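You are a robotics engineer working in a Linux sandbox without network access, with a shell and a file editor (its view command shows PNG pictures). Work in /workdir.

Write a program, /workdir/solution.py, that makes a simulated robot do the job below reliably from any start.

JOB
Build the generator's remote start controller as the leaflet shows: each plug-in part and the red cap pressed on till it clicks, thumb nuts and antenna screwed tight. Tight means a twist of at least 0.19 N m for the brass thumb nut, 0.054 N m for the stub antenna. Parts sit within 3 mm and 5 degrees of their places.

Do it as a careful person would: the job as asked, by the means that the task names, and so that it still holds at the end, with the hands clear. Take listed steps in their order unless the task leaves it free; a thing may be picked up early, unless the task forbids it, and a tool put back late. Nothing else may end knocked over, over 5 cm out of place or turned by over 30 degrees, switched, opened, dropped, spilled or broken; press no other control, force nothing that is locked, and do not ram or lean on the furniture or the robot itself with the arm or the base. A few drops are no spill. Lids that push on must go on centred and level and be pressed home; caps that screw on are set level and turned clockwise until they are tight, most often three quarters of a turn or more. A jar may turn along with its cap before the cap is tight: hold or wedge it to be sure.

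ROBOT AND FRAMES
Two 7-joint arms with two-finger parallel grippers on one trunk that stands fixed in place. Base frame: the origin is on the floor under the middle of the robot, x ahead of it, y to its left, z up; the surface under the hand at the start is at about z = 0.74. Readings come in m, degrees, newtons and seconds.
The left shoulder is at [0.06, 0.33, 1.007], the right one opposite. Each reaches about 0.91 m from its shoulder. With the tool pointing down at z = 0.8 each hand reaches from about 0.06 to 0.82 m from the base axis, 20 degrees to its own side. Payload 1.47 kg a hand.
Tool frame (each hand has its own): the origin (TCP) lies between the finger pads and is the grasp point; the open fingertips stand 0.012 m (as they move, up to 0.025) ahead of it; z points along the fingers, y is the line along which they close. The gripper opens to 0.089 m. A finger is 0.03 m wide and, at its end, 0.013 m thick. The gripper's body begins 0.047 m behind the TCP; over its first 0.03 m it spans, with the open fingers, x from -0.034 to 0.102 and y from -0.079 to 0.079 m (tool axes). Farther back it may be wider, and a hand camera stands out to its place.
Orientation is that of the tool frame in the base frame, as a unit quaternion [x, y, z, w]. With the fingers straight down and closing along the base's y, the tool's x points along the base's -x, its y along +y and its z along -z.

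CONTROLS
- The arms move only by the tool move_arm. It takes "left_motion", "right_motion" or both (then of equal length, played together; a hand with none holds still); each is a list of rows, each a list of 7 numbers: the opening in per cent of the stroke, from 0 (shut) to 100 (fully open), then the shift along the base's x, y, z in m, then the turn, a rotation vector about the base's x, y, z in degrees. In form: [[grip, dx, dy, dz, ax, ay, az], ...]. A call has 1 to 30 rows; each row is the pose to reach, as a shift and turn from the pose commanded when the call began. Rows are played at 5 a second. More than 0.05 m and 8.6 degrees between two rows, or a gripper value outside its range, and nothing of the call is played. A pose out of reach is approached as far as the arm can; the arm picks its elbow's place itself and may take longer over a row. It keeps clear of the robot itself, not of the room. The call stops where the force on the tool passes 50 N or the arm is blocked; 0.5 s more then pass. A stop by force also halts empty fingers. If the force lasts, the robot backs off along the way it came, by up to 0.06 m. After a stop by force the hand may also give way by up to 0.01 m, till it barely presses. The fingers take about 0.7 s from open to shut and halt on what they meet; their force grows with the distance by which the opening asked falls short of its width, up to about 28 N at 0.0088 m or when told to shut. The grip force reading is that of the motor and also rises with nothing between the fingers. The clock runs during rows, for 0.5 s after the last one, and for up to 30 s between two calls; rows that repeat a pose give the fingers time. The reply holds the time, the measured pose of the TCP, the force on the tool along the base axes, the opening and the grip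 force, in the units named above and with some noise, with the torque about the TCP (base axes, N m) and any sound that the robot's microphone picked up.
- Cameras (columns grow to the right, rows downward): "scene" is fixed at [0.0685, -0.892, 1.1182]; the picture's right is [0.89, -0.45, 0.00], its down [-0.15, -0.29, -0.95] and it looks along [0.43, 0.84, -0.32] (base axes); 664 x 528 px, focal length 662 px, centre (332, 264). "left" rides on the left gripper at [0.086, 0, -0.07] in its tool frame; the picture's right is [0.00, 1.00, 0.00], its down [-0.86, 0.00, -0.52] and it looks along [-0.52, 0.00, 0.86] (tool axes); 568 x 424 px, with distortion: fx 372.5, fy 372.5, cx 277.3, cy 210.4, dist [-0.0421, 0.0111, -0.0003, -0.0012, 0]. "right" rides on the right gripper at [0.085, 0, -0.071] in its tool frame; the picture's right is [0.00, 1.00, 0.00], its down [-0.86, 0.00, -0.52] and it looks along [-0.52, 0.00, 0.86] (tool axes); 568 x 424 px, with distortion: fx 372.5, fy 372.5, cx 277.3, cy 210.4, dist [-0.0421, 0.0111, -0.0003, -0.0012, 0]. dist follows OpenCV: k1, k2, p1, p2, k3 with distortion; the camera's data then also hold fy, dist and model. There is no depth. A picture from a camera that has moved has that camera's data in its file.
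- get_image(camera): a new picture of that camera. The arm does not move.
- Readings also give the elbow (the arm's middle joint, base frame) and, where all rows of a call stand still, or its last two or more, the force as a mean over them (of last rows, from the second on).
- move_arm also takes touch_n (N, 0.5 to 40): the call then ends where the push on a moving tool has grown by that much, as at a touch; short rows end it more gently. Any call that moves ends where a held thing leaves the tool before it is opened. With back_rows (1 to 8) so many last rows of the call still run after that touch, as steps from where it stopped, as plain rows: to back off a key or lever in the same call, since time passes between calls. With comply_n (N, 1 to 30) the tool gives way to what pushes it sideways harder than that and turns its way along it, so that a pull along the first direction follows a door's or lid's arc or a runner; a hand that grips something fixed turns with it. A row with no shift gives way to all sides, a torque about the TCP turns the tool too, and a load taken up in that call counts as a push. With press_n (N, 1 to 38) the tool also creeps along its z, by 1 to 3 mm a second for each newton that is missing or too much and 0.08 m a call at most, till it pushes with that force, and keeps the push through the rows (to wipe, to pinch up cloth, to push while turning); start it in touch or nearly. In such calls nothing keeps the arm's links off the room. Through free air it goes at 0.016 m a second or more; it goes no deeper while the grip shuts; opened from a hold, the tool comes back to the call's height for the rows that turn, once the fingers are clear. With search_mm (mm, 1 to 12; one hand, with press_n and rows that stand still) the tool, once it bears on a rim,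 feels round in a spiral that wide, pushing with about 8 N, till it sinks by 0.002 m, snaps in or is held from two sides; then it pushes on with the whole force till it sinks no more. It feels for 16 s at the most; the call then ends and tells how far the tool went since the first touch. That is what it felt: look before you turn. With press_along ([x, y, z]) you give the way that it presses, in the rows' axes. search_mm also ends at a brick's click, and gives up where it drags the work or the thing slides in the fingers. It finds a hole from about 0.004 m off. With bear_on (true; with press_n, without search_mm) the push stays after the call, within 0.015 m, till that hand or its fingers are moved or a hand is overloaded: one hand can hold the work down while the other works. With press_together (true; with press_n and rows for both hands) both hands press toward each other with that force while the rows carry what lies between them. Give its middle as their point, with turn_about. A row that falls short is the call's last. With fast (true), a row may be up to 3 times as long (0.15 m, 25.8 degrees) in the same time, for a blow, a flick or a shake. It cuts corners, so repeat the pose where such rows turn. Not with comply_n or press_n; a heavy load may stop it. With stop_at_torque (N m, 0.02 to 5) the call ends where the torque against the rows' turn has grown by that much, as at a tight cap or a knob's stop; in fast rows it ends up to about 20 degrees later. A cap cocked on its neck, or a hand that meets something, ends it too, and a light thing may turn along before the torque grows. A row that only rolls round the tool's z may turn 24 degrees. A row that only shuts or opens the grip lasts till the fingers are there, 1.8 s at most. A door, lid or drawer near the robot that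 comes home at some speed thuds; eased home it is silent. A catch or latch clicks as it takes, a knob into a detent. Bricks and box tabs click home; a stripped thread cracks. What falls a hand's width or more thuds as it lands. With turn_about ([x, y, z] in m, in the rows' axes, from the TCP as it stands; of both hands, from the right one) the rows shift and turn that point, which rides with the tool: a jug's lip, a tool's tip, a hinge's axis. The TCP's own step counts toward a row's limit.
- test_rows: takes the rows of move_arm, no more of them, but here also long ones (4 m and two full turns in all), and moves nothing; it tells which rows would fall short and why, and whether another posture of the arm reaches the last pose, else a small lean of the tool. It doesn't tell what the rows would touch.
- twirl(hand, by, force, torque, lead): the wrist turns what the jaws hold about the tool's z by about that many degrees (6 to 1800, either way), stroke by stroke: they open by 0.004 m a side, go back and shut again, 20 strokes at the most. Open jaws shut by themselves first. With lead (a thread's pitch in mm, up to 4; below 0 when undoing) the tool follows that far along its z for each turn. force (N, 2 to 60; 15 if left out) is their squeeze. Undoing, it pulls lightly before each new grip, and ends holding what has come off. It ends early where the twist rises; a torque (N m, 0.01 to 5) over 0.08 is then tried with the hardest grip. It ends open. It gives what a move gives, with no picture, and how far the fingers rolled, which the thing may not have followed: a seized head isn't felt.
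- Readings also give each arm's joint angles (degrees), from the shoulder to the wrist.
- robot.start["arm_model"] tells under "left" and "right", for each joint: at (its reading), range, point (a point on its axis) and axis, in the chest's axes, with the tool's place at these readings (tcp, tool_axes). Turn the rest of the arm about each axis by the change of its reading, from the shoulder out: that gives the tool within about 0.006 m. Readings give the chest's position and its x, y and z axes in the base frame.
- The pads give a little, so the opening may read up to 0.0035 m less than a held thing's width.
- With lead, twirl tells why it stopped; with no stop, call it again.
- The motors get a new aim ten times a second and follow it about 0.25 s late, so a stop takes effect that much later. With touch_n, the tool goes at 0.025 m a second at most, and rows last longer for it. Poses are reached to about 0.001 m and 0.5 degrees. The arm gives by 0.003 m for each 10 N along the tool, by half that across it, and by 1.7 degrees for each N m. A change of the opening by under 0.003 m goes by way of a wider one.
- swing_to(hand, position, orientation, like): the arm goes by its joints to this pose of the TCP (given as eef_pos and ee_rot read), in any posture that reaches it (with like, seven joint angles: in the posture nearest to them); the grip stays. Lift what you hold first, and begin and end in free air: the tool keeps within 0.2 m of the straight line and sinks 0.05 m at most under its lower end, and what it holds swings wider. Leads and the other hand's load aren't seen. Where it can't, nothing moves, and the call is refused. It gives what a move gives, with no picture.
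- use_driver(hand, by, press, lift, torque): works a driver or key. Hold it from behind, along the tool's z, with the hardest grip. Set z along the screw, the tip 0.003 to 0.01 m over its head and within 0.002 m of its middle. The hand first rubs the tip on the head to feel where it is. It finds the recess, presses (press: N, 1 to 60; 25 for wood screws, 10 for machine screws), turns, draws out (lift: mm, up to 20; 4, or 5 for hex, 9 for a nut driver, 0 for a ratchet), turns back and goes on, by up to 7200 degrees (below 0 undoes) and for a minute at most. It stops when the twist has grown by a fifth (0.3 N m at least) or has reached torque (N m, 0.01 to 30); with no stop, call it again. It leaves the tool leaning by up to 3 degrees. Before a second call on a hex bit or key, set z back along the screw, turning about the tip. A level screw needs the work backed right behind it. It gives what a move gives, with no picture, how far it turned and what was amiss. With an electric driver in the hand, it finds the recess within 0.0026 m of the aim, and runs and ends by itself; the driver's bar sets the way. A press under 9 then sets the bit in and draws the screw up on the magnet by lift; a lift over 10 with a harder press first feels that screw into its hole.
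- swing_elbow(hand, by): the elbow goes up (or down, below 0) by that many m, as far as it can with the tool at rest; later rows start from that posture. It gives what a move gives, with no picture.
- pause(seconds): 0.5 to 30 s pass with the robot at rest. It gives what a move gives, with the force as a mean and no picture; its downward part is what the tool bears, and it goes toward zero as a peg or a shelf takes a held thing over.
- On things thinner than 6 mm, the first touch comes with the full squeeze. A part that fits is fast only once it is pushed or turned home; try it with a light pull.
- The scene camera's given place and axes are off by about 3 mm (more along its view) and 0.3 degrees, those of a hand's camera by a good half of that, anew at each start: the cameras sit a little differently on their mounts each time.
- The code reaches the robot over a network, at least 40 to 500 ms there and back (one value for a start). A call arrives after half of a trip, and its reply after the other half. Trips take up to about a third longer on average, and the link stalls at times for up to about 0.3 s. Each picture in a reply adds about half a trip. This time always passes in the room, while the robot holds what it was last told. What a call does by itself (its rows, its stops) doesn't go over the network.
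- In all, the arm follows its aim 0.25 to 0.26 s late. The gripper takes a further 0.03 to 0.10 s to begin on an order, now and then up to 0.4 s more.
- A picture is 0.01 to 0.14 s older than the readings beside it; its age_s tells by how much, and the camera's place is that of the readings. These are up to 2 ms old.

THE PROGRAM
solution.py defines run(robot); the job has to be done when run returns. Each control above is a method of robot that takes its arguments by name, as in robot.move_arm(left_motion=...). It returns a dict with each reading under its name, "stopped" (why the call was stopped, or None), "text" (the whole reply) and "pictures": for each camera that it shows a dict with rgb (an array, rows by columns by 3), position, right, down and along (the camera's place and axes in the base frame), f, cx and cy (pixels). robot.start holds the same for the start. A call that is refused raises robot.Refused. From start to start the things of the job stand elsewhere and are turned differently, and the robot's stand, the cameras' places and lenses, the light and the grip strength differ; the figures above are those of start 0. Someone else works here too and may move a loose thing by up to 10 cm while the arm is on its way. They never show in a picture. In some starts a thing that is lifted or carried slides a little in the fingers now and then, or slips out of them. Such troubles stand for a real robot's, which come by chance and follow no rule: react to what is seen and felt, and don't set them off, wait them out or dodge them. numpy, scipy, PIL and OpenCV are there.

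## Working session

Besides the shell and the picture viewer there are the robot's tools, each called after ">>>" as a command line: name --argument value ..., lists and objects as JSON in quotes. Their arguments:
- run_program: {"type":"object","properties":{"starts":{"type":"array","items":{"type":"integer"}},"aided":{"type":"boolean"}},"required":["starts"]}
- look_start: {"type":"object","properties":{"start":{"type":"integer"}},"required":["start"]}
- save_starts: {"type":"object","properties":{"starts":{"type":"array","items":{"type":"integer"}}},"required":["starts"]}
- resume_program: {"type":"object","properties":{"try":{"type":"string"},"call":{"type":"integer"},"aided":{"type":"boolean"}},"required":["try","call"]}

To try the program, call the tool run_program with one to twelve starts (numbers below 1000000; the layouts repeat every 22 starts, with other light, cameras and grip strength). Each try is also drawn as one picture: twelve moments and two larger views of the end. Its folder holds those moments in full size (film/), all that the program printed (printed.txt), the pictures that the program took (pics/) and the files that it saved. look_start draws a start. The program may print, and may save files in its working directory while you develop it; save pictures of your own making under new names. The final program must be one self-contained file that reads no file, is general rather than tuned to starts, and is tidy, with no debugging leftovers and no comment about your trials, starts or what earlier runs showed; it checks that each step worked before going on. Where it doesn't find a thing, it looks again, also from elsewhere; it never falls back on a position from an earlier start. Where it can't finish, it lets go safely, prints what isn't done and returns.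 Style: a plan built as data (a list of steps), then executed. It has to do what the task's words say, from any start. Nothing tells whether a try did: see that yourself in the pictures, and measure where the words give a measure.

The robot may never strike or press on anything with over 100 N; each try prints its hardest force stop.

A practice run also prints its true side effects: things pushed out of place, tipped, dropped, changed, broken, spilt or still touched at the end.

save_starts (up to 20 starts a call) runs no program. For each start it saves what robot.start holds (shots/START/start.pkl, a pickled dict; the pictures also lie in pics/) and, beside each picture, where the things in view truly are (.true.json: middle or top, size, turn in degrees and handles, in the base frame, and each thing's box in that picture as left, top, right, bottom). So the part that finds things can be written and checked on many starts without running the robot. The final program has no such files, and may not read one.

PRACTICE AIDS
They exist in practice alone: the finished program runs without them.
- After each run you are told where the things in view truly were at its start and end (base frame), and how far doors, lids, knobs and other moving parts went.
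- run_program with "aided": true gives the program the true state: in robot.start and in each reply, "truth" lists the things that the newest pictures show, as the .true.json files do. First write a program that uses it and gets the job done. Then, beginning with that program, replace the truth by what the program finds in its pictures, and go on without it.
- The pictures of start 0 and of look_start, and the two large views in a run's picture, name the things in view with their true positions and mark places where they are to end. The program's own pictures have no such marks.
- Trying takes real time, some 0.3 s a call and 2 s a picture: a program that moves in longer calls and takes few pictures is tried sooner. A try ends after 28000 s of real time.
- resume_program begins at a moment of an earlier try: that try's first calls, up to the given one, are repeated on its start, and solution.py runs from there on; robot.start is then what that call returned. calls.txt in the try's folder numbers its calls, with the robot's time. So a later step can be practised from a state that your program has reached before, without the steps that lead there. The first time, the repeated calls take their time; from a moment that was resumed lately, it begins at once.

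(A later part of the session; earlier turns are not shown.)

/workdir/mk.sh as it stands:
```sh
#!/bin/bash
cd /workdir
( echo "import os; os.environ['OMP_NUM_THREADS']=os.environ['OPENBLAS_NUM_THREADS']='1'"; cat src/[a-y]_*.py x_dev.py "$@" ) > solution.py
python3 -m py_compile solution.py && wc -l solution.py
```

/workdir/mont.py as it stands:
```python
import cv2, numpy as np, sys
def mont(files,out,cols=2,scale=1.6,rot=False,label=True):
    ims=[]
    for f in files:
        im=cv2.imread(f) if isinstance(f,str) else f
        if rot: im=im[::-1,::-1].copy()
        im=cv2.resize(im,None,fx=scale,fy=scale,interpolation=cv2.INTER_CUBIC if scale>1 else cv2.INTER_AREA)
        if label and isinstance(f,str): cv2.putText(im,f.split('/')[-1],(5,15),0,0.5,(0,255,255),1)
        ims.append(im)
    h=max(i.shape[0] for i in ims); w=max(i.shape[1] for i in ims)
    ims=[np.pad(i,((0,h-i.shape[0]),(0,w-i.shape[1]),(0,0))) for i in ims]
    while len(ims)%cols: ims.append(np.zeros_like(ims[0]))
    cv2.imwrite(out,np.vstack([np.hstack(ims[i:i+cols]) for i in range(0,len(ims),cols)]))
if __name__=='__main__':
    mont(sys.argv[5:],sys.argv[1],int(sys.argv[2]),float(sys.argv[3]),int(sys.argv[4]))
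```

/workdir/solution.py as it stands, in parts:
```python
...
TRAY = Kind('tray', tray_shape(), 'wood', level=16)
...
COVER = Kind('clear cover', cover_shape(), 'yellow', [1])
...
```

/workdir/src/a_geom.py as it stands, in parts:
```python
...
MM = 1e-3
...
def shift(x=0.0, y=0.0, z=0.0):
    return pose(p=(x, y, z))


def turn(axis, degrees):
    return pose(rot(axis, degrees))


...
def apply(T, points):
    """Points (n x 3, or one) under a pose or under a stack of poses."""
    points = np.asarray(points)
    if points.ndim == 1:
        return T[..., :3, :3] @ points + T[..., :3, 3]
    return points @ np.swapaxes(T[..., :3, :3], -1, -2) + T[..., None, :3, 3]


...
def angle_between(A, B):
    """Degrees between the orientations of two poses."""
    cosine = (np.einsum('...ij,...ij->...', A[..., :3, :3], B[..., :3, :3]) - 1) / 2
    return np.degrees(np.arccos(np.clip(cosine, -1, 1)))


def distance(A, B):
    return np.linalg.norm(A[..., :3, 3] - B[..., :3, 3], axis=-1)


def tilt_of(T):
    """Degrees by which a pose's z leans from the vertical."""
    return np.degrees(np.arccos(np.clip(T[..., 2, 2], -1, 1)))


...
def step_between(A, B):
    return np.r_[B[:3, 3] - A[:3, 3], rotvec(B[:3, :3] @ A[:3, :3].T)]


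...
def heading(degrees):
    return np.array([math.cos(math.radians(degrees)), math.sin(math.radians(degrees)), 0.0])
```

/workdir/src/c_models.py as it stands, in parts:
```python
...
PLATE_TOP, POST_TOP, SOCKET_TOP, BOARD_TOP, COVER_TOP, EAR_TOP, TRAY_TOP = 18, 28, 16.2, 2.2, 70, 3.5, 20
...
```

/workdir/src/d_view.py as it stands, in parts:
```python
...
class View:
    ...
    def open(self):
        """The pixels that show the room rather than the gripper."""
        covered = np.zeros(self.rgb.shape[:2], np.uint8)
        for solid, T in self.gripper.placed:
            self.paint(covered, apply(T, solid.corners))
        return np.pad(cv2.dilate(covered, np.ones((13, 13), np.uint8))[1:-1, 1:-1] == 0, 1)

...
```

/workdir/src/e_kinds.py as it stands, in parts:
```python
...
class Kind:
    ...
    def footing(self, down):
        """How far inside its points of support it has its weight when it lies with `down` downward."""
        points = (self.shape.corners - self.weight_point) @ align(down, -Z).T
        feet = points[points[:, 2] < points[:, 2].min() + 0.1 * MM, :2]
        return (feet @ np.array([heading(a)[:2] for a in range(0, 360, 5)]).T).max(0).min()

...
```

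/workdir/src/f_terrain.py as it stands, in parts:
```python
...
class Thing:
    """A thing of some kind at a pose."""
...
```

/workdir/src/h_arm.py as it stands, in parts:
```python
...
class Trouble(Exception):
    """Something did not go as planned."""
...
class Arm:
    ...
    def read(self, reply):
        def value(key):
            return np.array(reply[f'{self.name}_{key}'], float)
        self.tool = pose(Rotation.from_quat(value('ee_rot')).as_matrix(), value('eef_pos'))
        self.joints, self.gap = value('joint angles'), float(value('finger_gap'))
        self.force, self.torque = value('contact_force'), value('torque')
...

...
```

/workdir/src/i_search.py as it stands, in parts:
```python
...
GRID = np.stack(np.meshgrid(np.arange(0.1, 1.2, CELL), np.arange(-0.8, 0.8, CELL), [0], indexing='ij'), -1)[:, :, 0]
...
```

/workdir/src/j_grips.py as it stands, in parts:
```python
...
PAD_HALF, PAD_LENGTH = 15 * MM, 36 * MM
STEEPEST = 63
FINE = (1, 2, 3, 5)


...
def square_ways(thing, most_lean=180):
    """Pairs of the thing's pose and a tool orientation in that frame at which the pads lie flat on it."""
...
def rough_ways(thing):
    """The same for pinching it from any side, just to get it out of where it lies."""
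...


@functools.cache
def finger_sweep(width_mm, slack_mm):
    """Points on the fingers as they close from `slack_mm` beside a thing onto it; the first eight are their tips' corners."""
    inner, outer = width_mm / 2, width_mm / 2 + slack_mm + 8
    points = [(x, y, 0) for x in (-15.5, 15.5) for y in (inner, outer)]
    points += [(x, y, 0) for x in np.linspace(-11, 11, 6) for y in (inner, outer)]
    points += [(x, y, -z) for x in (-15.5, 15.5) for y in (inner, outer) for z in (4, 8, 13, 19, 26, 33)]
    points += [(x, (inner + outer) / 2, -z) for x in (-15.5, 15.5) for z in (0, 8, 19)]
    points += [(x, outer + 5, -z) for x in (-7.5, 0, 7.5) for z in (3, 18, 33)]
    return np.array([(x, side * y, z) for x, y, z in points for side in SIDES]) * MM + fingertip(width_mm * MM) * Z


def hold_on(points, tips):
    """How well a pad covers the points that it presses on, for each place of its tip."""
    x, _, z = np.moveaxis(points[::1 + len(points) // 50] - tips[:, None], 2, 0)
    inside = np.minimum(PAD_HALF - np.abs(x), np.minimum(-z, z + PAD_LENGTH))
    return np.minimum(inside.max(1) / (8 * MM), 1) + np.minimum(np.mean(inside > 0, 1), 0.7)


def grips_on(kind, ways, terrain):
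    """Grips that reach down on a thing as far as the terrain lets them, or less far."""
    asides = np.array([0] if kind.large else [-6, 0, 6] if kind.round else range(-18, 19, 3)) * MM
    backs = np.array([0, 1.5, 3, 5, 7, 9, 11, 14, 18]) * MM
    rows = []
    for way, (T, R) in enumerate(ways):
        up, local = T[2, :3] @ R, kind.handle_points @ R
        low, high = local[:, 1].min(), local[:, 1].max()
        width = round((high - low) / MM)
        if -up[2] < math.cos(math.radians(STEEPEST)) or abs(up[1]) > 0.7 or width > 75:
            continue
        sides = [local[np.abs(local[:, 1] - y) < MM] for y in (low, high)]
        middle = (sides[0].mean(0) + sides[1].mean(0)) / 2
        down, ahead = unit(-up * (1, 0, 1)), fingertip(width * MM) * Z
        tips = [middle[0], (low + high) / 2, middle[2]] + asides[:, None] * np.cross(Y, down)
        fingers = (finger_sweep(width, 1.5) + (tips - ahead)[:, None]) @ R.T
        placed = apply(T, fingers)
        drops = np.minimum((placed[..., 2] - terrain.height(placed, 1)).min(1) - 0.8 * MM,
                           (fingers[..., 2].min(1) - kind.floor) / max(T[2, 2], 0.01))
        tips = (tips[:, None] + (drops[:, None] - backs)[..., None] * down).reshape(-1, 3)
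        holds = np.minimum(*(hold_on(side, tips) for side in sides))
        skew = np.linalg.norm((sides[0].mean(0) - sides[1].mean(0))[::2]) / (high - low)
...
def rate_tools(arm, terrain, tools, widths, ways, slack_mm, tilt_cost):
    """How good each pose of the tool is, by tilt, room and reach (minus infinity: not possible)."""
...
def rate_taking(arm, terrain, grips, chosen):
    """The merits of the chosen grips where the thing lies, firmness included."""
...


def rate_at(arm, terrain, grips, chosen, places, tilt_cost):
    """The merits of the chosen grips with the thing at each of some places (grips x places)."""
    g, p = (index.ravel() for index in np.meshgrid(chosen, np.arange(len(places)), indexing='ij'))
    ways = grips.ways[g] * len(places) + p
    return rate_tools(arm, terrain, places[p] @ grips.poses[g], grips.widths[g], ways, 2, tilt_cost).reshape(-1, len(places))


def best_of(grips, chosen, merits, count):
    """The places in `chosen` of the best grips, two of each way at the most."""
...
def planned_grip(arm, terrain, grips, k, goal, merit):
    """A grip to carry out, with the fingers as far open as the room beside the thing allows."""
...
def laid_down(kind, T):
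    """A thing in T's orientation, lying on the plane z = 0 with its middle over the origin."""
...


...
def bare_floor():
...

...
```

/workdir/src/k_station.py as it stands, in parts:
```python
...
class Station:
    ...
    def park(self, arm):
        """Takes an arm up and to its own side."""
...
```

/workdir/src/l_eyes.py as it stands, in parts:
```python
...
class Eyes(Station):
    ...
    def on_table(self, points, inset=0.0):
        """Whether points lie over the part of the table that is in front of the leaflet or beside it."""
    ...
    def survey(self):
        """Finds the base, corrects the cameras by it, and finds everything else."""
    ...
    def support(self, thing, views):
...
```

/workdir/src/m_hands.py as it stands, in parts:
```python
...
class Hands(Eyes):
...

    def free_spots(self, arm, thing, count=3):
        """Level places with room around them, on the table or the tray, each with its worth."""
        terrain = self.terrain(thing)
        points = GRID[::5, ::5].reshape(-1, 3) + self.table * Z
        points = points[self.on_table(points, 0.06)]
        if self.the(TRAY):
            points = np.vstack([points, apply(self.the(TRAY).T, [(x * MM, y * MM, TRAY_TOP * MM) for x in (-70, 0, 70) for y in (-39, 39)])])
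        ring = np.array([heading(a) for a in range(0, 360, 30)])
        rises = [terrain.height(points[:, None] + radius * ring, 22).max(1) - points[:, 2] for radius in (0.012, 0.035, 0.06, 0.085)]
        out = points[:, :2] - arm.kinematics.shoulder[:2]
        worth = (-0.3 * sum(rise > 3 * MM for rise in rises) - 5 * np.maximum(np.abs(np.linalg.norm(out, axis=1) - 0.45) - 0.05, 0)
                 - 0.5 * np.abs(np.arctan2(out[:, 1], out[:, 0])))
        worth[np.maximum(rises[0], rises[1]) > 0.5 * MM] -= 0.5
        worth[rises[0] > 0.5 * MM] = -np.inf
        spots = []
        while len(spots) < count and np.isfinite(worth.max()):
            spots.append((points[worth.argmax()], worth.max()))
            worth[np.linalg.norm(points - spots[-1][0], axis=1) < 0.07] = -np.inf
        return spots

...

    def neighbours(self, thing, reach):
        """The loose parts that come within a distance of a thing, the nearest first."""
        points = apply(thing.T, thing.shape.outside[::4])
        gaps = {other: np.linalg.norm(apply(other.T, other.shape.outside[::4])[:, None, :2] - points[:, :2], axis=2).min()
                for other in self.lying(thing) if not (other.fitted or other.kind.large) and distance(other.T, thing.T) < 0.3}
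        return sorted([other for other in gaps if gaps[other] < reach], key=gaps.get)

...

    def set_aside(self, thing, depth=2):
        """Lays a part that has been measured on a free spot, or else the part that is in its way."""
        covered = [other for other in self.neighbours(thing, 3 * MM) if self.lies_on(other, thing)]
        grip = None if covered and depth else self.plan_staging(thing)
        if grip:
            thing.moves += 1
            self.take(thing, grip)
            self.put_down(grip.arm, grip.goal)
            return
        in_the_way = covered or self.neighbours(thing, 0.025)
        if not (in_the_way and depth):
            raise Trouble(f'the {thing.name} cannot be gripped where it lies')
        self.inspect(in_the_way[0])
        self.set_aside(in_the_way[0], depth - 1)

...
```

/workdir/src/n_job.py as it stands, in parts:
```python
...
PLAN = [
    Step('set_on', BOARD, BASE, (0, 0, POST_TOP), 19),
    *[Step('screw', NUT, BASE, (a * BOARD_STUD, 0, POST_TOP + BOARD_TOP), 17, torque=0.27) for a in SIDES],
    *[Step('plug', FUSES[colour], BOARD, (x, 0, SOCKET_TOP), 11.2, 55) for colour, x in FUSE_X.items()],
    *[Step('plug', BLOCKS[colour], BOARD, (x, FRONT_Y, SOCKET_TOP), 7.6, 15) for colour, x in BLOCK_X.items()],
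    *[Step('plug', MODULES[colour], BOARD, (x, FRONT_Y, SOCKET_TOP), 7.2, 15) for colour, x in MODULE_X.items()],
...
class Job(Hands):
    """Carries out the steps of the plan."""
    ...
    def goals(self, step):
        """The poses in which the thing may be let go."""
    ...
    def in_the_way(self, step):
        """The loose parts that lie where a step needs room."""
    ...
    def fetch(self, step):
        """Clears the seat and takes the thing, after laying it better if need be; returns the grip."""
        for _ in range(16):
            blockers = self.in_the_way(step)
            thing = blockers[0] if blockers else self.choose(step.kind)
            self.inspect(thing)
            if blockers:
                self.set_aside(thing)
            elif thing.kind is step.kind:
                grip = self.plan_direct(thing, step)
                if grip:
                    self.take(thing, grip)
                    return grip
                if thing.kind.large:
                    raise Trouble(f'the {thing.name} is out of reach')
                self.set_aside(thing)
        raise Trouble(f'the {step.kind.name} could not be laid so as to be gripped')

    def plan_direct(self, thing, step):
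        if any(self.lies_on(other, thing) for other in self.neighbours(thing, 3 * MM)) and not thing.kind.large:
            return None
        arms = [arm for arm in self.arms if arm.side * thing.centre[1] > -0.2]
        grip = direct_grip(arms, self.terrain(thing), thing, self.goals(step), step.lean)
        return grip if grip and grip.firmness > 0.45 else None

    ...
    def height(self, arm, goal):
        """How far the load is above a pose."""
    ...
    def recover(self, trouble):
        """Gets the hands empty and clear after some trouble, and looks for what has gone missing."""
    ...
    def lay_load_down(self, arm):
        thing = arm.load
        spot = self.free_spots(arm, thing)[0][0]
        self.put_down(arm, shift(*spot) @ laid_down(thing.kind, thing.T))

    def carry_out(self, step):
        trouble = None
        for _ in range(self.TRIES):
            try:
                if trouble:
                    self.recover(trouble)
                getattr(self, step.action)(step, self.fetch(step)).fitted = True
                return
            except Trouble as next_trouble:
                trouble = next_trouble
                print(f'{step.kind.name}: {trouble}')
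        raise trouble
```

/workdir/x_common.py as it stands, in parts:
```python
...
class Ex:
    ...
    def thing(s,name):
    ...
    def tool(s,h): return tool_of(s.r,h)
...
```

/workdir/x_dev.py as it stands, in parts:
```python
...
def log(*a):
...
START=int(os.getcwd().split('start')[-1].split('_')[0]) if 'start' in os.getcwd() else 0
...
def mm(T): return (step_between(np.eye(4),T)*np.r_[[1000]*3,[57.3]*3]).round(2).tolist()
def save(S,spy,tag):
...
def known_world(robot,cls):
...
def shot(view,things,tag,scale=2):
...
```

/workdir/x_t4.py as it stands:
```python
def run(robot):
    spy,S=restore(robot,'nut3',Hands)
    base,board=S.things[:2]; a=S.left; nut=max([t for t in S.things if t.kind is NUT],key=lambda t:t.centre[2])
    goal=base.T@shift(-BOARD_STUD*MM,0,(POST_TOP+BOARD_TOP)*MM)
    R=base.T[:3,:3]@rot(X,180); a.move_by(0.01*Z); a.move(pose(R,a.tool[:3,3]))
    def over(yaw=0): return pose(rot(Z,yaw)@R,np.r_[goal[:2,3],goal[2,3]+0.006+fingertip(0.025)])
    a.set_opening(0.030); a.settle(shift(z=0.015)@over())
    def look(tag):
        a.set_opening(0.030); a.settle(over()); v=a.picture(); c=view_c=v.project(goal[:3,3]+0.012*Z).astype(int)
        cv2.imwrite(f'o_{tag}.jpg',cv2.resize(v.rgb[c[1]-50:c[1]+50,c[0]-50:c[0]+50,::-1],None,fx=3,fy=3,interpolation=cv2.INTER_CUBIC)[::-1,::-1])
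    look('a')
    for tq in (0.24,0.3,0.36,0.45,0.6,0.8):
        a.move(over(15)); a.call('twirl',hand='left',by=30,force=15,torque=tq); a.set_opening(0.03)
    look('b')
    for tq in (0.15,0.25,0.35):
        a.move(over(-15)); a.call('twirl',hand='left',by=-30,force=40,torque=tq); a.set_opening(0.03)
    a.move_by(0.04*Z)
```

```bash
cd /workdir; python3 - <<'E'
p='src/j_grips.py'; s=open(p).read()
i=s.index("@functools.cache\ndef stages_of")
s=s[:i]+'''@functools.cache
def stages_of(kind):
    """The ways to leave a kind of part lying, each with the grips that take it from there."""
    stages = []
    for rest in kind.rests:
        T, upright = laid_down(kind, rest), tilt_of(rest) < 1
        if kind.footing(-Z) > 3 * MM if upright else 70 < tilt_of(rest) < 110:
            grips = grips_on(kind, square_ways(Thing(kind, T), 0 if upright else 60), bare_floor())
            tools = SimpleNamespace(poses=grips.starts @ grips.poses, widths=grips.widths, ways=grips.ways)
            stages.append(SimpleNamespace(T=T, upright=upright, grips=grips, tools=tools,
                                          taking=rate_taking(None, bare_floor(), grips, slice(None))))
    return stages


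def ways_on(arms, terrain, stage, goals, most_lean):
    """How to go on from a stage: (arm, grips, their worth) for taking the part to a goal, or for standing it up."""
    grips, options = stage.grips, []
    leans, usable = 180 - tilt_of(grips.poses), np.isfinite(stage.taking) & (grips.firmness > FIRM)
    for arm in arms:
        chosen = np.flatnonzero(usable & (leans < most_lean + 1))
        if len(goals) and len(chosen):
            chosen = chosen[best_of(grips, chosen, stage.taking[chosen], 24) if len(goals) > 2 else slice(None)]
            options.append((arm, chosen, grips.firmness[chosen] + rate_at(arm, terrain, grips, chosen, goals, 1.5).max(1) + 1))
        if not stage.upright:
            chosen = np.flatnonzero(usable)
            options.append((arm, chosen, grips.firmness[chosen] - 0.02 * np.abs(leans[chosen] - 40) - 1.5))
    best = [best_of(grips, chosen, worth + stage.taking[chosen] - grips.firmness[chosen], 10) for _, chosen, worth in options]
    return [(arm, chosen[k], worth[k]) for (arm, chosen, worth), k in zip(options, best) if len(k)]


def staging_grip(arms, terrain, thing, spots, goals, most_lean, rough):
    """The best grip for laying a part on one of the free spots so that it is better to take from there, or None."""
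    kind, options = thing.kind, []
    grips = grips_on(kind, rough_ways(thing) if rough else square_ways(thing), terrain)
    if not grips:
        return None
    takings = {arm: rate_taking(arm, terrain, grips, slice(None)) for arm in arms}
    yaws = np.array([turn(Z, yaw) for yaw in range(0, 360, 20)])
    for stage in [SimpleNamespace(T=laid_down(kind, thing.T), upright=False)] if rough else stages_of(kind):
        onward = [] if rough else ways_on(arms, terrain, stage, goals, most_lean)

        @functools.cache
        def prospects(spot):
            worths = [np.full(len(yaws), 3.0 if stage.upright else -2.0)]
            for next_arm, chosen, worth in onward:
                worths.append((worth[:, None] + rate_at(next_arm, terrain, stage.tools, chosen, shift(*spot) @ yaws, 0.5)).max(0))
            return np.max(worths, 0)

        for (arm, taking), twin in itertools.product(takings.items(), kind.symmetries[:1 if rough else None:12 if kind.round else 1]):
            usable = np.flatnonzero(np.isfinite(taking))
            first = usable[best_of(grips, usable, taking[usable] + rate_at(None, bare_floor(), grips, usable, stage.T[None] @ twin, 0.5)[:, 0], 10)]
            for spot, worth in spots[arm] if len(first) else ():
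                places = shift(*spot) @ yaws @ stage.T @ twin
                merits = taking[first, None] + rate_at(arm, terrain, grips, first, places, 0.5)
                if np.isfinite(merits.max()):
                    merits += prospects(tuple(spot)) + worth - thing.moves * (not stage.upright)
                    k, place = np.unravel_index(merits.argmax(), merits.shape)
                    options.append(planned_grip(arm, terrain, grips, first[k], places[place], merits.max()))
    return max(options, key=lambda grip: grip.merit, default=None)
'''
s=s.replace("STEEPEST = 63\n","STEEPEST = 63\nFIRM = 0.45\n")
s=s.replace("    return rate_tools(arm, terrain, places[p] @ grips.poses[g], grips.widths[g], ways, 2, tilt_cost).reshape(-1, len(places))","    return rate_tools(arm, terrain, places[p] @ grips.poses[g], grips.widths[g], ways, 2, tilt_cost).reshape(len(chosen), len(places))")
open(p,'w').write(s)

p='src/m_hands.py'; s=open(p).read()
i=s.index("    def free_spots"); j=s.index("    def neighbours")
s=s[:i]+'''    def free_spots(self, thing):
        """For each arm, level places with room around them, each with its worth; the last is for both arms."""
        terrain, cover = self.terrain(thing), self.the(COVER)
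        points = GRID[::5, ::5].reshape(-1, 3) + self.table * Z
        points = [points[self.on_table(points, 0.06)]]
        if self.the(TRAY):
            points.append(apply(self.the(TRAY).T, MM * np.array([(x, y, TRAY_TOP) for x in (-70, 0, 70) for y in (-39, 39)])))
        if cover and cover.fitted:
            points.append(apply(cover.T, MM * np.array([(x, y, COVER_TOP) for x in (-10, 10) for y in (-50, 50)])))
        points, ring = np.vstack(points), np.array([heading(a) for a in range(0, 360, 30)])
        rises = [terrain.height(points[:, None] + radius * ring, 22).max(1) - points[:, 2] for radius in (0.012, 0.035, 0.06, 0.085)]
        room = -0.3 * sum(rise > 3 * MM for rise in rises) - 0.5 * (rises[1] > 0.5 * MM)
        room[rises[0] > 0.5 * MM] = -np.inf
        outs = {arm: points[:, :2] - arm.kinematics.shoulder[:2] for arm in self.arms}
        reaches = {arm: np.linalg.norm(out, axis=1) for arm, out in outs.items()}
        shared = np.argmax(0.02 * room - np.maximum(*reaches.values()))
        spots = {}
        for arm, out in outs.items():
            worth = room - 5 * np.maximum(np.abs(reaches[arm] - 0.45) - 0.05, 0) - 0.5 * np.abs(np.arctan2(out[:, 1], out[:, 0]))
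            spots[arm] = []
            while len(spots[arm]) < 3 and np.isfinite(worth.max()):
                spots[arm].append((points[worth.argmax()], worth.max()))
                worth[np.linalg.norm(points - points[worth.argmax()], axis=1) < 0.07] = -np.inf
            spots[arm].append((points[shared], room[shared] - 0.3))
        return spots

    def plan_staging(self, thing, goals, most_lean):
        arguments = self.arms, self.terrain(thing), thing, self.free_spots(thing), goals, most_lean
        grip = staging_grip(*arguments, rough=False)
        if not grip or grip.firmness < FIRM or grip.slack < 2 * MM:
            options = filter(None, [grip, staging_grip(*arguments, rough=True)])
            grip = max(options, key=lambda grip: grip.firmness + min(grip.slack / (3 * MM), 1), default=None)
        return grip

'''+s[j:]
s=s.replace("def set_aside(self, thing, depth=2):","def set_aside(self, thing, goals=(), most_lean=0, depth=2):").replace("self.plan_staging(thing)","self.plan_staging(thing, goals, most_lean)").replace("self.set_aside(in_the_way[0], depth - 1)","self.set_aside(in_the_way[0], depth=depth - 1)")
open(p,'w').write(s)
p='src/n_job.py'; s=open(p).read()
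s=s.replace("""                    raise Trouble(f'the {thing.name} is out of reach')
                self.set_aside(thing)""","""                    raise Trouble(f'the {thing.name} is out of reach')
                self.set_aside(thing, self.goals(step), step.lean)""").replace("grip.firmness > 0.45","grip.firmness > FIRM").replace("self.free_spots(arm, thing)[0][0]","self.free_spots(thing)[arm][0][0]").replace("for _ in range(16):","for _ in range(12):")
s+='''

def run(robot):
    job, left = Job(robot), list(PLAN)
    try:
        job.survey()
        while left:
            job.carry_out(left[0])
            left.pop(0)
    except Trouble as trouble:
        print(f'Stopped: {trouble}. Not done: ' + ', '.join(step.kind.name for step in left))
    job.finish()
'''
s=s.replace('''    def carry_out(self, step):''','''    def finish(self):
        """Leaves the hands empty and clear."""
        try:
            self.recover(None)
            for arm in self.arms:
                self.park(arm)
        except Trouble as trouble:
            print(f'The arms are not parked: {trouble}')

    def carry_out(self, step):''')
open(p,'w').write(s)
E
sed -i 's/for _ in range(12):/for _ in range(6):/' src/n_job.py; timeout 570 python3 t4.py 0 2 5 6 9 10;  sed -i 's/for _ in range(6):/for _ in range(12):/' src/n_job.py; python3 -c "
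import pickle,numpy as np
C=pickle.load(open('cal.pkl','rb'))
for st in range(22): print(st,[ (n[:5],(T[:2,3]*1000).round().astype(int).tolist()) for n,T in C[st]['things'] if n in('base','tray')],end='; ')"
```

```text
2 btnR0/0 f1.7 s6>0 | ybfR0/0 f0.4 s6>87 | ybfR42/45 f0.9 s6 | gbfR2/2 f1.4 s6>87 | gbfR2/2 f1.4 s6>87 | gbfR2/2 f1.4 s6>87 | gbfR2/2 f1.4 s6>87 | gbfR2/2 f1.4 s6>87 | gbfR2/2 f1.4 s6>87 | !!! the green blade fuse could not be laid so as to be gripped | rbfR57/30 f0.6 s6 | bbfR57/30 f0.6 s6 | gtbL0/0 f1.6 s6>90 | gtbL30/60 f1.3 s6>0 | otbR0/0 f1.7 s2>90 | otbR30/60 f1.5 s6>0 | crR30/60 f1.4 s6>0 | ccR5/5 f1.7 s6* | btnL10/10 f1.6 s6>0 | btnL6/30 f1.6 s6>0 50
0 btnR0/0 f1.7 s6>0 | btnL0/0 f1.7 s6>0 | ybfL62/25 f0.5 s6 | gbfR2/2 f1.4 s6>87 | gbfR2/2 f1.4 s6>87 | gbfR2/2 f1.4 s6>87 | gbfR2/2 f1.4 s6>87 | gbfR2/2 f1.4 s6>87 | gbfR2/2 f1.4 s6>87 | !!! the green blade fuse could not be laid so as to be gripped | rbfL2/2 f1.2 s6>87 | rbfL2/2 f1.4 s6>87 | rbfL37/50 f0.5 s6 | bbfR0/0 f0.8 s2>87 | bbfR37/50 f0.7 s6 | otbR0/0 f1.7 s6>90 | otbR30/60 f1.5 s6>0 | crL0/0 f1.4 s6>90 | crL30/60 f1.5 s6>0 | ccL5/5 f1.7 s6* 52
5 btnR0/0 f1.7 s6>0 | rtmR0/0 f1.7 s6>0 | ybfL42/45 f0.9 s6 | gbfR57/30 f0.6 s6 | rbfR52/35 f0.5 s6 | bbfR0/0 f0.8 s6>87 | bbfR62/25 f0.6 s6 | gtbR5/5 f1.6 s6>90 | gtbR30/60 f1.5 s6>0 | crR30/60 f1.5 s6>0 | ccL0/0 f1.7 s6* | btnL36/0 f0.7 s3 | btnL0/0 f1.7 s6>180 | btnL0/0 f1.6 s6>180 | btnL0/0 f1.6 s6>180 | btnL0/0 f1.6 s6>180 | btnL0/0 f1.6 s6>180 | btnL0/0 f1.6 s6>180 | !!! the brass thumb nut could not be laid so as to be gripped 42
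6 btnR0/0 f1.7 s6>0 | crL5/5 f1.7 s6>0 | ybfR23/23 f0.5 s6>87 | ybfR62/25 f0.6 s6 | gbfR15/15 f0.5 s6>87 | gbfR2/2 f1.4 s6>87 | gbfR2/2 f1.4 s6>87 | gbfR2/2 f1.4 s6>87 | gbfR2/2 f1.4 s6>87 | gbfR2/2 f1.4 s6>87 | !!! the green blade fuse could not be laid so as to be gripped | rbfR37/50 f0.6 s6 | bbfR32/55 f0.9 s5 | bwmR60/30 f0.8 s6>0 | crR5/5 f1.4 s6>90 | crR30/60 f1.4 s6>0 | ccR15/15 f1.6 s6* | btnL20/20 f1.6 s6>0 | btnL0/0 f1.7 s6>0 | btnR30/30 f1.5 s6>0 | saR60/60 f1.6 s6>0 60
9 btnR0/0 f1.7 s6>0 | crL0/0 f1.7 s5>0 | ybfR0/0 f0.9 s5>87 | ybfR62/25 f0.6 s6 | gbfR33/33 f0.1 s2>87 | gbfR62/25 f0.6 s6 | rbfR52/35 f0.8 s6 | bbfR62/25 f0.6 s6 | gtbR0/0 f1.6 s5>90 | gtbR30/60 f1.3 s6>0 | bwmR0/0 f1.5 s2 | crR0/0 f1.6 s6>90 | crR30/60 f1.4 s6>0 | crR30/60 f1.5 s6>0 | ccR5/5 f1.7 s6* | btnR30/60 f0.7 s6>0 | saL0/0 f1.7 s6>0 | saR0/0 f1.7 s6>0 63
10 btnR0/0 f1.7 s6>0 | rmcL0/0 f1.7 s6>0 | ybfL42/45 f0.8 s3 | gbfR2/2 f1.4 s6>87 | gbfR2/2 f1.4 s6>87 | gbfR2/2 f1.4 s6>87 | gbfR2/2 f1.4 s6>87 | gbfR2/2 f1.4 s6>87 | gbfR2/2 f1.4 s6>87 | !!! the green blade fuse could not be laid so as to be gripped | rbfL2/2 f1.4 s6>87 | rbfL52/35 f0.6 s6 | bbfR2/2 f1.0 s6>87 | bbfR62/25 f0.6 s6 | bwmR9/55 f1.5 s6>0 | crR0/0 f1.3 s6>90 | crR30/60 f1.4 s6>0 | ccL5/5 f1.7 s6* | btnR0/0 f1.7 s6>180 | btnR0/0 f1.6 s6>180 | btnR0/0 f1.6 s6>180 | btnR0/0 f1.6 s6>180 | btnR0/0 f1.6 s6>180 | btnR0/0 f1.6 s6>180 | !!! the brass thumb nut could not be laid so as to be gripped 59
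0 [('base', [495, 50]), ('tray', [510, -275])]; 1 [('base', [495, 51]), ('tray', [512, -274])]; 2 [('base', [496, -49]), ('tray', [511, -375])]; 3 [('base', [545, 1]), ('tray', [560, -324])]; 4 [('base', [494, 0]), ('tray', [496, -330])]; 5 [('base', [496, 100]), ('tray', [510, -226])]; 6 [('base', [546, -100]), ('tray', [561, -425])]; 7 [('base', [546, 0]), ('tray', [560, -325])]; 8 [('base', [495, -49]), ('tray', [510, -374])]; 9 [('base', [495, -99]), ('tray', [510, -425])]; 10 [('base', [495, 1]), ('tray', [511, -324])]; 11 [('base', [545, 0]), ('tray', [560, -326])]; 12 [('base', [446, -101]), ('tray', [460, -426])]; 13 [('base', [495, -99]), ('tray', [510, -425])]; 14 [('base', [545, -50]), ('tray', [560, -375])]; 15 [('base', [546, -50]), ('tray', [561, -375])]; 16 [('base', [495, 50]), ('tray', [510, -274])]; 17 [('base', [345, 0]), ('tray', [360, -325])]; 18 [('base', [544, -50]), ('tray', [559, -375])]; 19 [('base', [545, 0]), ('tray', [560, -325])]; 20 [('base', [545, 0]), ('tray', [561, -325])]; 21 [('base', [444, 0]), ('tray', [488, -326])]; 
```

```bash
cd /workdir; cat >> x_dev.py <<'E'
class Dev(Job):
    """the job with logs and overlays"""
    def n(s): return s.left.robot.n
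    def inspect(s,thing):
        T=thing.T; t0=time.process_time()
        try: Job.inspect(s,thing)
        finally:
            log('INSPECT',thing.name,'at',mm(thing.T),'tilt',round(float(tilt_of(thing.T)),1),'moved',round(float(distance(T,thing.T))*1e3,1),round(float(angle_between(T,thing.T))),'support',round(s.support(thing,thing.views),2),'cpu',round(time.process_time()-t0,1))
            for k,v in enumerate(thing.views): shot(v,[thing],f'{s.n():03d}_insp{k}')
    def take(s,thing,grip):
        log('TAKE',thing.name,grip.arm.name,'tilt',round(180-float(tilt_of(grip.start@grip.pose))),round(180-float(tilt_of(grip.goal@grip.pose))),'firm',round(grip.firmness,2),'slack',grip.slack,'width',grip.width,'pose',mm(grip.pose),'goal',mm(grip.goal))
        Job.take(s,thing,grip)
    def measure_hold(s,arm,view):
        h=arm.hold; Job.measure_hold(s,arm,view)
        log('HOLD change',(step_between(h@shift(*arm.load.shape.middle),arm.hold@shift(*arm.load.shape.middle))*np.r_[[1000]*3,[57.3]*3]).round(1),'support',round(s.support(arm.load,[view]),2)); s.last_view=view
    def aim(s,step,grip):
        host=s.the(step.host); T=host.T
        goal=Job.aim(s,step,grip)
        log('AIM host change',(step_between(T,host.T)*np.r_[[1000]*3,[57.3]*3]).round(1),'goal',mm(goal))
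        return goal
    def refit_level(s,thing,views,*a):
        Job.refit_level(s,thing,views,*a)
        held=[a.load for a in s.arms if a.load]
        if held: shot(views[0],held+[thing],f'{s.n():03d}_aim')
    def height(s,arm,goal):
        h=Job.height(s,arm,goal); log('HEIGHT',round(h*1e3,1),'off',((arm.load.T[:2,3]-goal[:2,3])*1e3).round(1)); return h
    def release(s,arm,slack):
        log('RELEASE',arm.load.name,mm(arm.tool@arm.hold)); Job.release(s,arm,slack)
    def recover(s,trouble):
        log('RECOVER',trouble); Job.recover(s,trouble)
def do_steps(S,spy,steps):
    for k in steps:
        step=PLAN[k]; log('=== STEP',k,step.kind.name,'cpu',round(time.process_time()))
        try: S.carry_out(step)
        except Trouble as e: log('GAVE UP',e); print('GAVE UP',k,e); S.recover(None)
        save(S,spy,f's{k}')
    S.finish()
def guarded(f):
    def run(robot):
        try: f(robot)
        except Exception: log(traceback.format_exc()); print(traceback.format_exc()[-600:])
    return run
E
cat > x_t5.py <<'E'
@guarded
def run(robot):
    spy,S=known_world(robot,Dev); S.TRIES=3
    do_steps(S,spy,{4:[0,3,4,5,6,7,8,9,10,11],5:[0,3,4,5,6,9,10,7,8],7:[15,16,17,18,19],20:[15,18,19,16]}[START])
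E
./mk.sh x_t5.py; python3 -c "
exec(open('dev.py').read())
for k,s in enumerate(PLAN): print(k,s.kind.name,end='; ')"
```

```text
2213 solution.py
0 circuit board; 1 brass thumb nut; 2 brass thumb nut; 3 yellow blade fuse; 4 green blade fuse; 5 red blade fuse; 6 blue blade fuse; 7 green terminal block; 8 orange terminal block; 9 blue wireless module; 10 red timer module; 11 cube relay; 12 cube relay; 13 cube relay; 14 cube relay; 15 clear cover; 16 brass thumb nut; 17 brass thumb nut; 18 red mushroom cap; 19 stub antenna; 
```

>>> run_program --starts '[4,5,7,20]' --aided true

```text
start 4: the program ran to its end; ended at 1564 s after 1001 calls; force stops 0; side effects: none; picture: runs/019_start4/film.png
truly, at the start (base frame, m): circuit board middle [0.475, 0.325, 0.755], turned -90.0 degrees; clear cover middle [0.707, 0.0, 0.785], turned -88.0 degrees; cube relay middle [0.576, -0.49, 0.76], turned 39.0 degrees; cube relay middle [0.705, -0.258, 0.76], turned -153.0 degrees; cube relay middle [0.769, -0.219, 0.76], turned -137.0 degrees; cube relay middle [0.444, -0.487, 0.76], turned -16.0 degrees; yellow blade fuse middle [0.556, -0.546, 0.744], turned 131.0 degrees; green blade fuse middle [0.726, -0.38, 0.744], turned -82.0 degrees; red blade fuse middle [0.553, -0.179, 0.753], turned 85.0 degrees; blue blade fuse middle [0.644, -0.355, 0.744], turned 101.0 degrees; green terminal block middle [0.386, -0.192, 0.753], turned -177.0 degrees; orange terminal block middle [0.417, -0.138, 0.765], turned 39.0 degrees; blue wireless module middle [0.372, -0.374, 0.755], turned -1.0 degrees; red timer module middle [0.727, -0.312, 0.75], turned -160.0 degrees; stub antenna middle [0.674, 0.424, 0.8], turned -82.0 degrees; red mushroom cap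 middle [0.559, 0.16, 0.764], turned 140.0 degrees
truly, at the end (base frame, m): circuit board middle [0.494, 0.001, 0.783], turned -90.0 degrees; clear cover middle [0.707, 0.0, 0.785], turned -88.0 degrees; cube relay middle [0.575, -0.499, 0.76], turned 33.0 degrees; cube relay middle [0.54, 0.067, 0.797], turned 90.0 degrees; cube relay middle [0.769, -0.219, 0.76], turned -137.0 degrees; cube relay middle [0.444, -0.487, 0.76], turned -16.0 degrees; yellow blade fuse middle [0.494, 0.059, 0.79], turned 90.0 degrees; green blade fuse middle [0.461, 0.4, 0.744], turned -159.0 degrees; red blade fuse middle [0.494, -0.032, 0.79], turned 90.0 degrees; blue blade fuse middle [0.494, -0.057, 0.79], turned 90.0 degrees; green terminal block middle [0.446, 0.067, 0.79], turned -90.0 degrees; orange terminal block middle [0.446, 0.025, 0.79], turned -90.0 degrees; blue wireless module middle [0.372, -0.374, 0.755], turned -1.0 degrees; red timer module middle [0.446, -0.065, 0.788], turned -90.0 degrees; stub antenna middle [0.674, 0.424, 0.8], turned -82.0 degrees; red mushroom cap middle [0.559, 0.16, 0.764], turned 140.0 degrees
saved s0 52
saved s3 80
green blade fuse: the green blade fuse could not be laid so as to be gripped
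green blade fuse: the green blade fuse could not be laid so as to be gripped
green blade fuse: the green blade fuse could not be laid so as to be gripped
GAVE UP 4 the green blade fuse could not be laid so as to be gripped
saved s4 792
saved s5 846
saved s6 874
saved s7 900
saved s8 925
blue wireless module: a place is out of reach
blue wireless module: a place is out of reach
blue wireless module: a place is out of reach
GAVE UP 9 a place is out of reach
saved s9 948
saved s10 972
saved s11 999

start 5: the program ran to its end; ended at 1673 s after 1095 calls; force stops 0; side effects: none; picture: runs/019_start5/film.png
truly, at the start (base frame, m): circuit board middle [0.442, 0.459, 0.755], turned -92.0 degrees; clear cover middle [0.706, 0.1, 0.785], turned -93.0 degrees; cube relay middle [0.614, -0.385, 0.754], turned 179.0 degrees; cube relay middle [0.473, -0.1, 0.76], turned -94.0 degrees; cube relay middle [0.655, -0.314, 0.76], turned -176.0 degrees; cube relay middle [0.365, -0.215, 0.76], turned 170.0 degrees; yellow blade fuse middle [0.757, -0.154, 0.744], turned 109.0 degrees; green blade fuse middle [0.684, -0.096, 0.744], turned -82.0 degrees; red blade fuse middle [0.696, -0.245, 0.744], turned -169.0 degrees; blue blade fuse middle [0.388, -0.086, 0.75], turned 77.0 degrees; green terminal block middle [0.779, -0.173, 0.753], turned -3.0 degrees; orange terminal block middle [0.642, -0.188, 0.753], turned -90.0 degrees; blue wireless module middle [0.376, -0.165, 0.75], turned -137.0 degrees; red timer module middle [0.54, -0.03, 0.762], turned 67.0 degrees; stub antenna middle [0.678, 0.479, 0.8], turned -90.0 degrees; red mushroom cap middle [0.772, 0.306, 0.752], turned -71.0 degrees
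truly, at the end (base frame, m): circuit board middle [0.496, 0.101, 0.783], turned -90.0 degrees; clear cover middle [0.706, 0.1, 0.785], turned -93.0 degrees; cube relay middle [0.614, -0.385, 0.754], turned 179.0 degrees; cube relay middle [0.473, -0.1, 0.76], turned -94.0 degrees; cube relay middle [0.656, -0.314, 0.76], turned -173.0 degrees; cube relay middle [0.365, -0.215, 0.76], turned 170.0 degrees; yellow blade fuse middle [0.496, 0.159, 0.79], turned -90.0 degrees; green blade fuse middle [0.482, 0.443, 0.744], turned -121.0 degrees; red blade fuse middle [0.496, 0.068, 0.79], turned 90.0 degrees; blue blade fuse middle [0.496, 0.043, 0.79], turned 90.0 degrees; green terminal block middle [0.448, 0.167, 0.79], turned -91.0 degrees; orange terminal block middle [0.448, 0.125, 0.79], turned -91.0 degrees; blue wireless module middle [0.448, 0.08, 0.788], turned -90.0 degrees; red timer module middle [0.448, 0.036, 0.788], turned -90.0 degrees; stub antenna middle [0.678, 0.479, 0.8], turned -90.0 degrees; red mushroom cap middle [0.772, 0.306, 0.752], turned -71.0 degrees
saved s0 73
yellow blade fuse: a place is out of reach
yellow blade fuse: a place is out of reach
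saved s3 114
green blade fuse: the green blade fuse could not be laid so as to be gripped
green blade fuse: the green blade fuse could not be laid so as to be gripped
green blade fuse: the green blade fuse could not be laid so as to be gripped
GAVE UP 4 the green blade fuse could not be laid so as to be gripped
saved s4 834
red blade fuse: the fingers met something on their way down to the red blade fuse
red blade fuse: the fingers met something on their way down to the red blade fuse
saved s5 891
saved s6 940
blue wireless module: the fingers met something on their way down to the blue wireless module
saved s9 981
saved s10 1007
saved s7 1054
orange terminal block: the fingers met something on their way down to the orange terminal block
saved s8 1093

start 7: the program ran to its end; ended at 938 s after 413 calls; force stops 0; side effects: none; picture: runs/019_start7/film.png
truly, at the start (base frame, m): circuit board middle [0.511, 0.319, 0.755], turned -89.0 degrees; clear cover middle [0.765, 0.0, 0.785], turned -90.0 degrees; cube relay middle [0.643, -0.111, 0.772], turned -47.0 degrees; cube relay middle [0.571, -0.16, 0.772], turned 71.0 degrees; cube relay middle [0.635, -0.2, 0.751], turned 150.0 degrees; cube relay middle [0.669, -0.472, 0.76], turned 51.0 degrees; yellow blade fuse middle [0.429, -0.398, 0.744], turned -108.0 degrees; green blade fuse middle [0.414, -0.196, 0.744], turned 67.0 degrees; red blade fuse middle [0.586, -0.502, 0.744], turned -4.0 degrees; blue blade fuse middle [0.734, -0.264, 0.744], turned 98.0 degrees; green terminal block middle [0.719, -0.199, 0.753], turned 89.0 degrees; orange terminal block middle [0.497, -0.191, 0.747], turned -176.0 degrees; blue wireless module middle [0.73, -0.354, 0.75], turned 129.0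 degrees; red timer module middle [0.533, -0.488, 0.75], turned -121.0 degrees; stub antenna middle [0.718, 0.35, 0.8], turned -95.0 degrees; red mushroom cap middle [0.763, 0.352, 0.755], turned -9.0 degrees
truly, at the end (base frame, m): circuit board middle [0.534, 0.374, 0.755], turned -89.0 degrees; clear cover middle [0.546, 0.001, 0.803], turned -90.0 degrees; cube relay middle [0.522, -0.327, 0.78], turned 0.0 degrees; cube relay middle [0.52, 0.5, 0.76], turned 0.0 degrees; cube relay middle [0.635, -0.2, 0.751], turned 150.0 degrees; cube relay middle [0.669, -0.472, 0.76], turned 51.0 degrees; yellow blade fuse middle [0.429, -0.398, 0.744], turned -108.0 degrees; green blade fuse middle [0.414, -0.196, 0.744], turned 67.0 degrees; red blade fuse middle [0.586, -0.502, 0.744], turned -4.0 degrees; blue blade fuse middle [0.734, -0.264, 0.744], turned 98.0 degrees; green terminal block middle [0.719, -0.199, 0.753], turned 89.0 degrees; orange terminal block middle [0.497, -0.191, 0.747], turned -176.0 degrees; blue wireless module middle [0.73, -0.354, 0.75], turned 129.0 degrees; red timer module middle [0.533, -0.488, 0.75], turned -121.0 degrees; stub antenna middle [0.596, -0.079, 0.875], turned -107.0 degrees; red mushroom cap middle [0.501, 0.076, 0.845], turned 74.0 degrees
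saved s15 96
saved s16 183
saved s17 268
saved s18 296
stub antenna: the stub antenna did not get tight
stub antenna: the stub antenna is not where it was
stub antenna: the stub antenna is not where it was
GAVE UP 19 the stub antenna is not where it was
saved s19 411

start 20: the program ran to its end; ended at 711 s after 363 calls; force stops 0; side effects: none; picture: runs/019_start20/film.png
truly, at the start (base frame, m): circuit board middle [0.512, 0.356, 0.755], turned -81.0 degrees; clear cover middle [0.772, 0.004, 0.785], turned -91.0 degrees; cube relay middle [0.697, -0.198, 0.76], turned -157.0 degrees; cube relay middle [0.772, -0.247, 0.76], turned 25.0 degrees; cube relay middle [0.751, -0.351, 0.76], turned 147.0 degrees; cube relay middle [0.692, -0.432, 0.76], turned -13.0 degrees; yellow blade fuse middle [0.71, -0.276, 0.744], turned -130.0 degrees; green blade fuse middle [0.468, -0.194, 0.744], turned 175.0 degrees; red blade fuse middle [0.552, -0.494, 0.744], turned -77.0 degrees; blue blade fuse middle [0.628, -0.196, 0.744], turned 104.0 degrees; green terminal block middle [0.578, -0.143, 0.765], turned -113.0 degrees; orange terminal block middle [0.562, -0.199, 0.753], turned -75.0 degrees; blue wireless module middle [0.483, -0.13, 0.762], turned 158.0 degrees; red timer module middle [0.695, -0.381, 0.75], turned 81.0 degrees; stub antenna middle [0.707, 0.383, 0.8], turned -86.0 degrees; red mushroom cap middle [0.789, 0.256, 0.752], turned -110.0 degrees
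truly, at the end (base frame, m): circuit board middle [0.512, 0.356, 0.755], turned -81.0 degrees; clear cover middle [0.682, -0.047, 0.799], turned 168.0 degrees; cube relay middle [0.697, -0.198, 0.76], turned -157.0 degrees; cube relay middle [0.772, -0.247, 0.76], turned 25.0 degrees; cube relay middle [0.751, -0.351, 0.76], turned 147.0 degrees; yellow blade fuse middle [0.71, -0.276, 0.744], turned -130.0 degrees; green blade fuse middle [0.468, -0.194, 0.744], turned 175.0 degrees; red blade fuse middle [0.552, -0.494, 0.744], turned -77.0 degrees; blue blade fuse middle [0.628, -0.196, 0.744], turned 104.0 degrees; green terminal block middle [0.522, -0.396, 0.773], turned 0.0 degrees; orange terminal block middle [0.562, -0.199, 0.753], turned -75.0 degrees; blue wireless module middle [0.5, 0.54, 0.75], turned 0.0 degrees; red timer module middle [0.695, -0.381, 0.75], turned 81.0 degrees; stub antenna middle [0.599, -0.08, 0.877], turned -149.0 degrees; red mushroom cap middle [0.767, -0.018, 0.834], turned 42.0 degrees; brass thumb nut middle [0.605, -0.395, 0.767], turned 165.0 degrees
clear cover: the fingers met something on their way down to the blue wireless module
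clear cover: the fingers met something on their way down to the blue wireless module
saved s15 143
saved s18 166
stub antenna: the stub antenna did not get tight
stub antenna: the stub antenna is not where it was
stub antenna: the stub antenna did not get tight
GAVE UP 19 the stub antenna did not get tight
~~~~~~~~~~~~~~~^^^^^
  File "solution.py", line 2042, in lay_load_down
    self.put_down(arm, shift(*spot) @ laid_down(thing.kind, thing.T))
    ~~~~~~~~~~~~~^^^^^^^^^^^^^^^^^^^^^^^^^^^^^^^^^^^^^^^^^^^^^^^^^^^^
  File "solution.py", line 1827, in put_down
    self.bring(arm, shift(z=0.03) @ goal)
    ~~~~~~~~~~^^^^^^^^^^^^^^^^^^^^^^^^^^^
  File "solution.py", line 1822, in bring
    self.travel(arm, goal @ inv(arm.hold))
    ~~~~~~~~~~~^^^^^^^^^^^^^^^^^^^^^^^^^^^
  File "solution.py", line 1503, in travel
    raise Trouble('a place is out of reach')
<run_path>.Trouble: a place is out of reach
```

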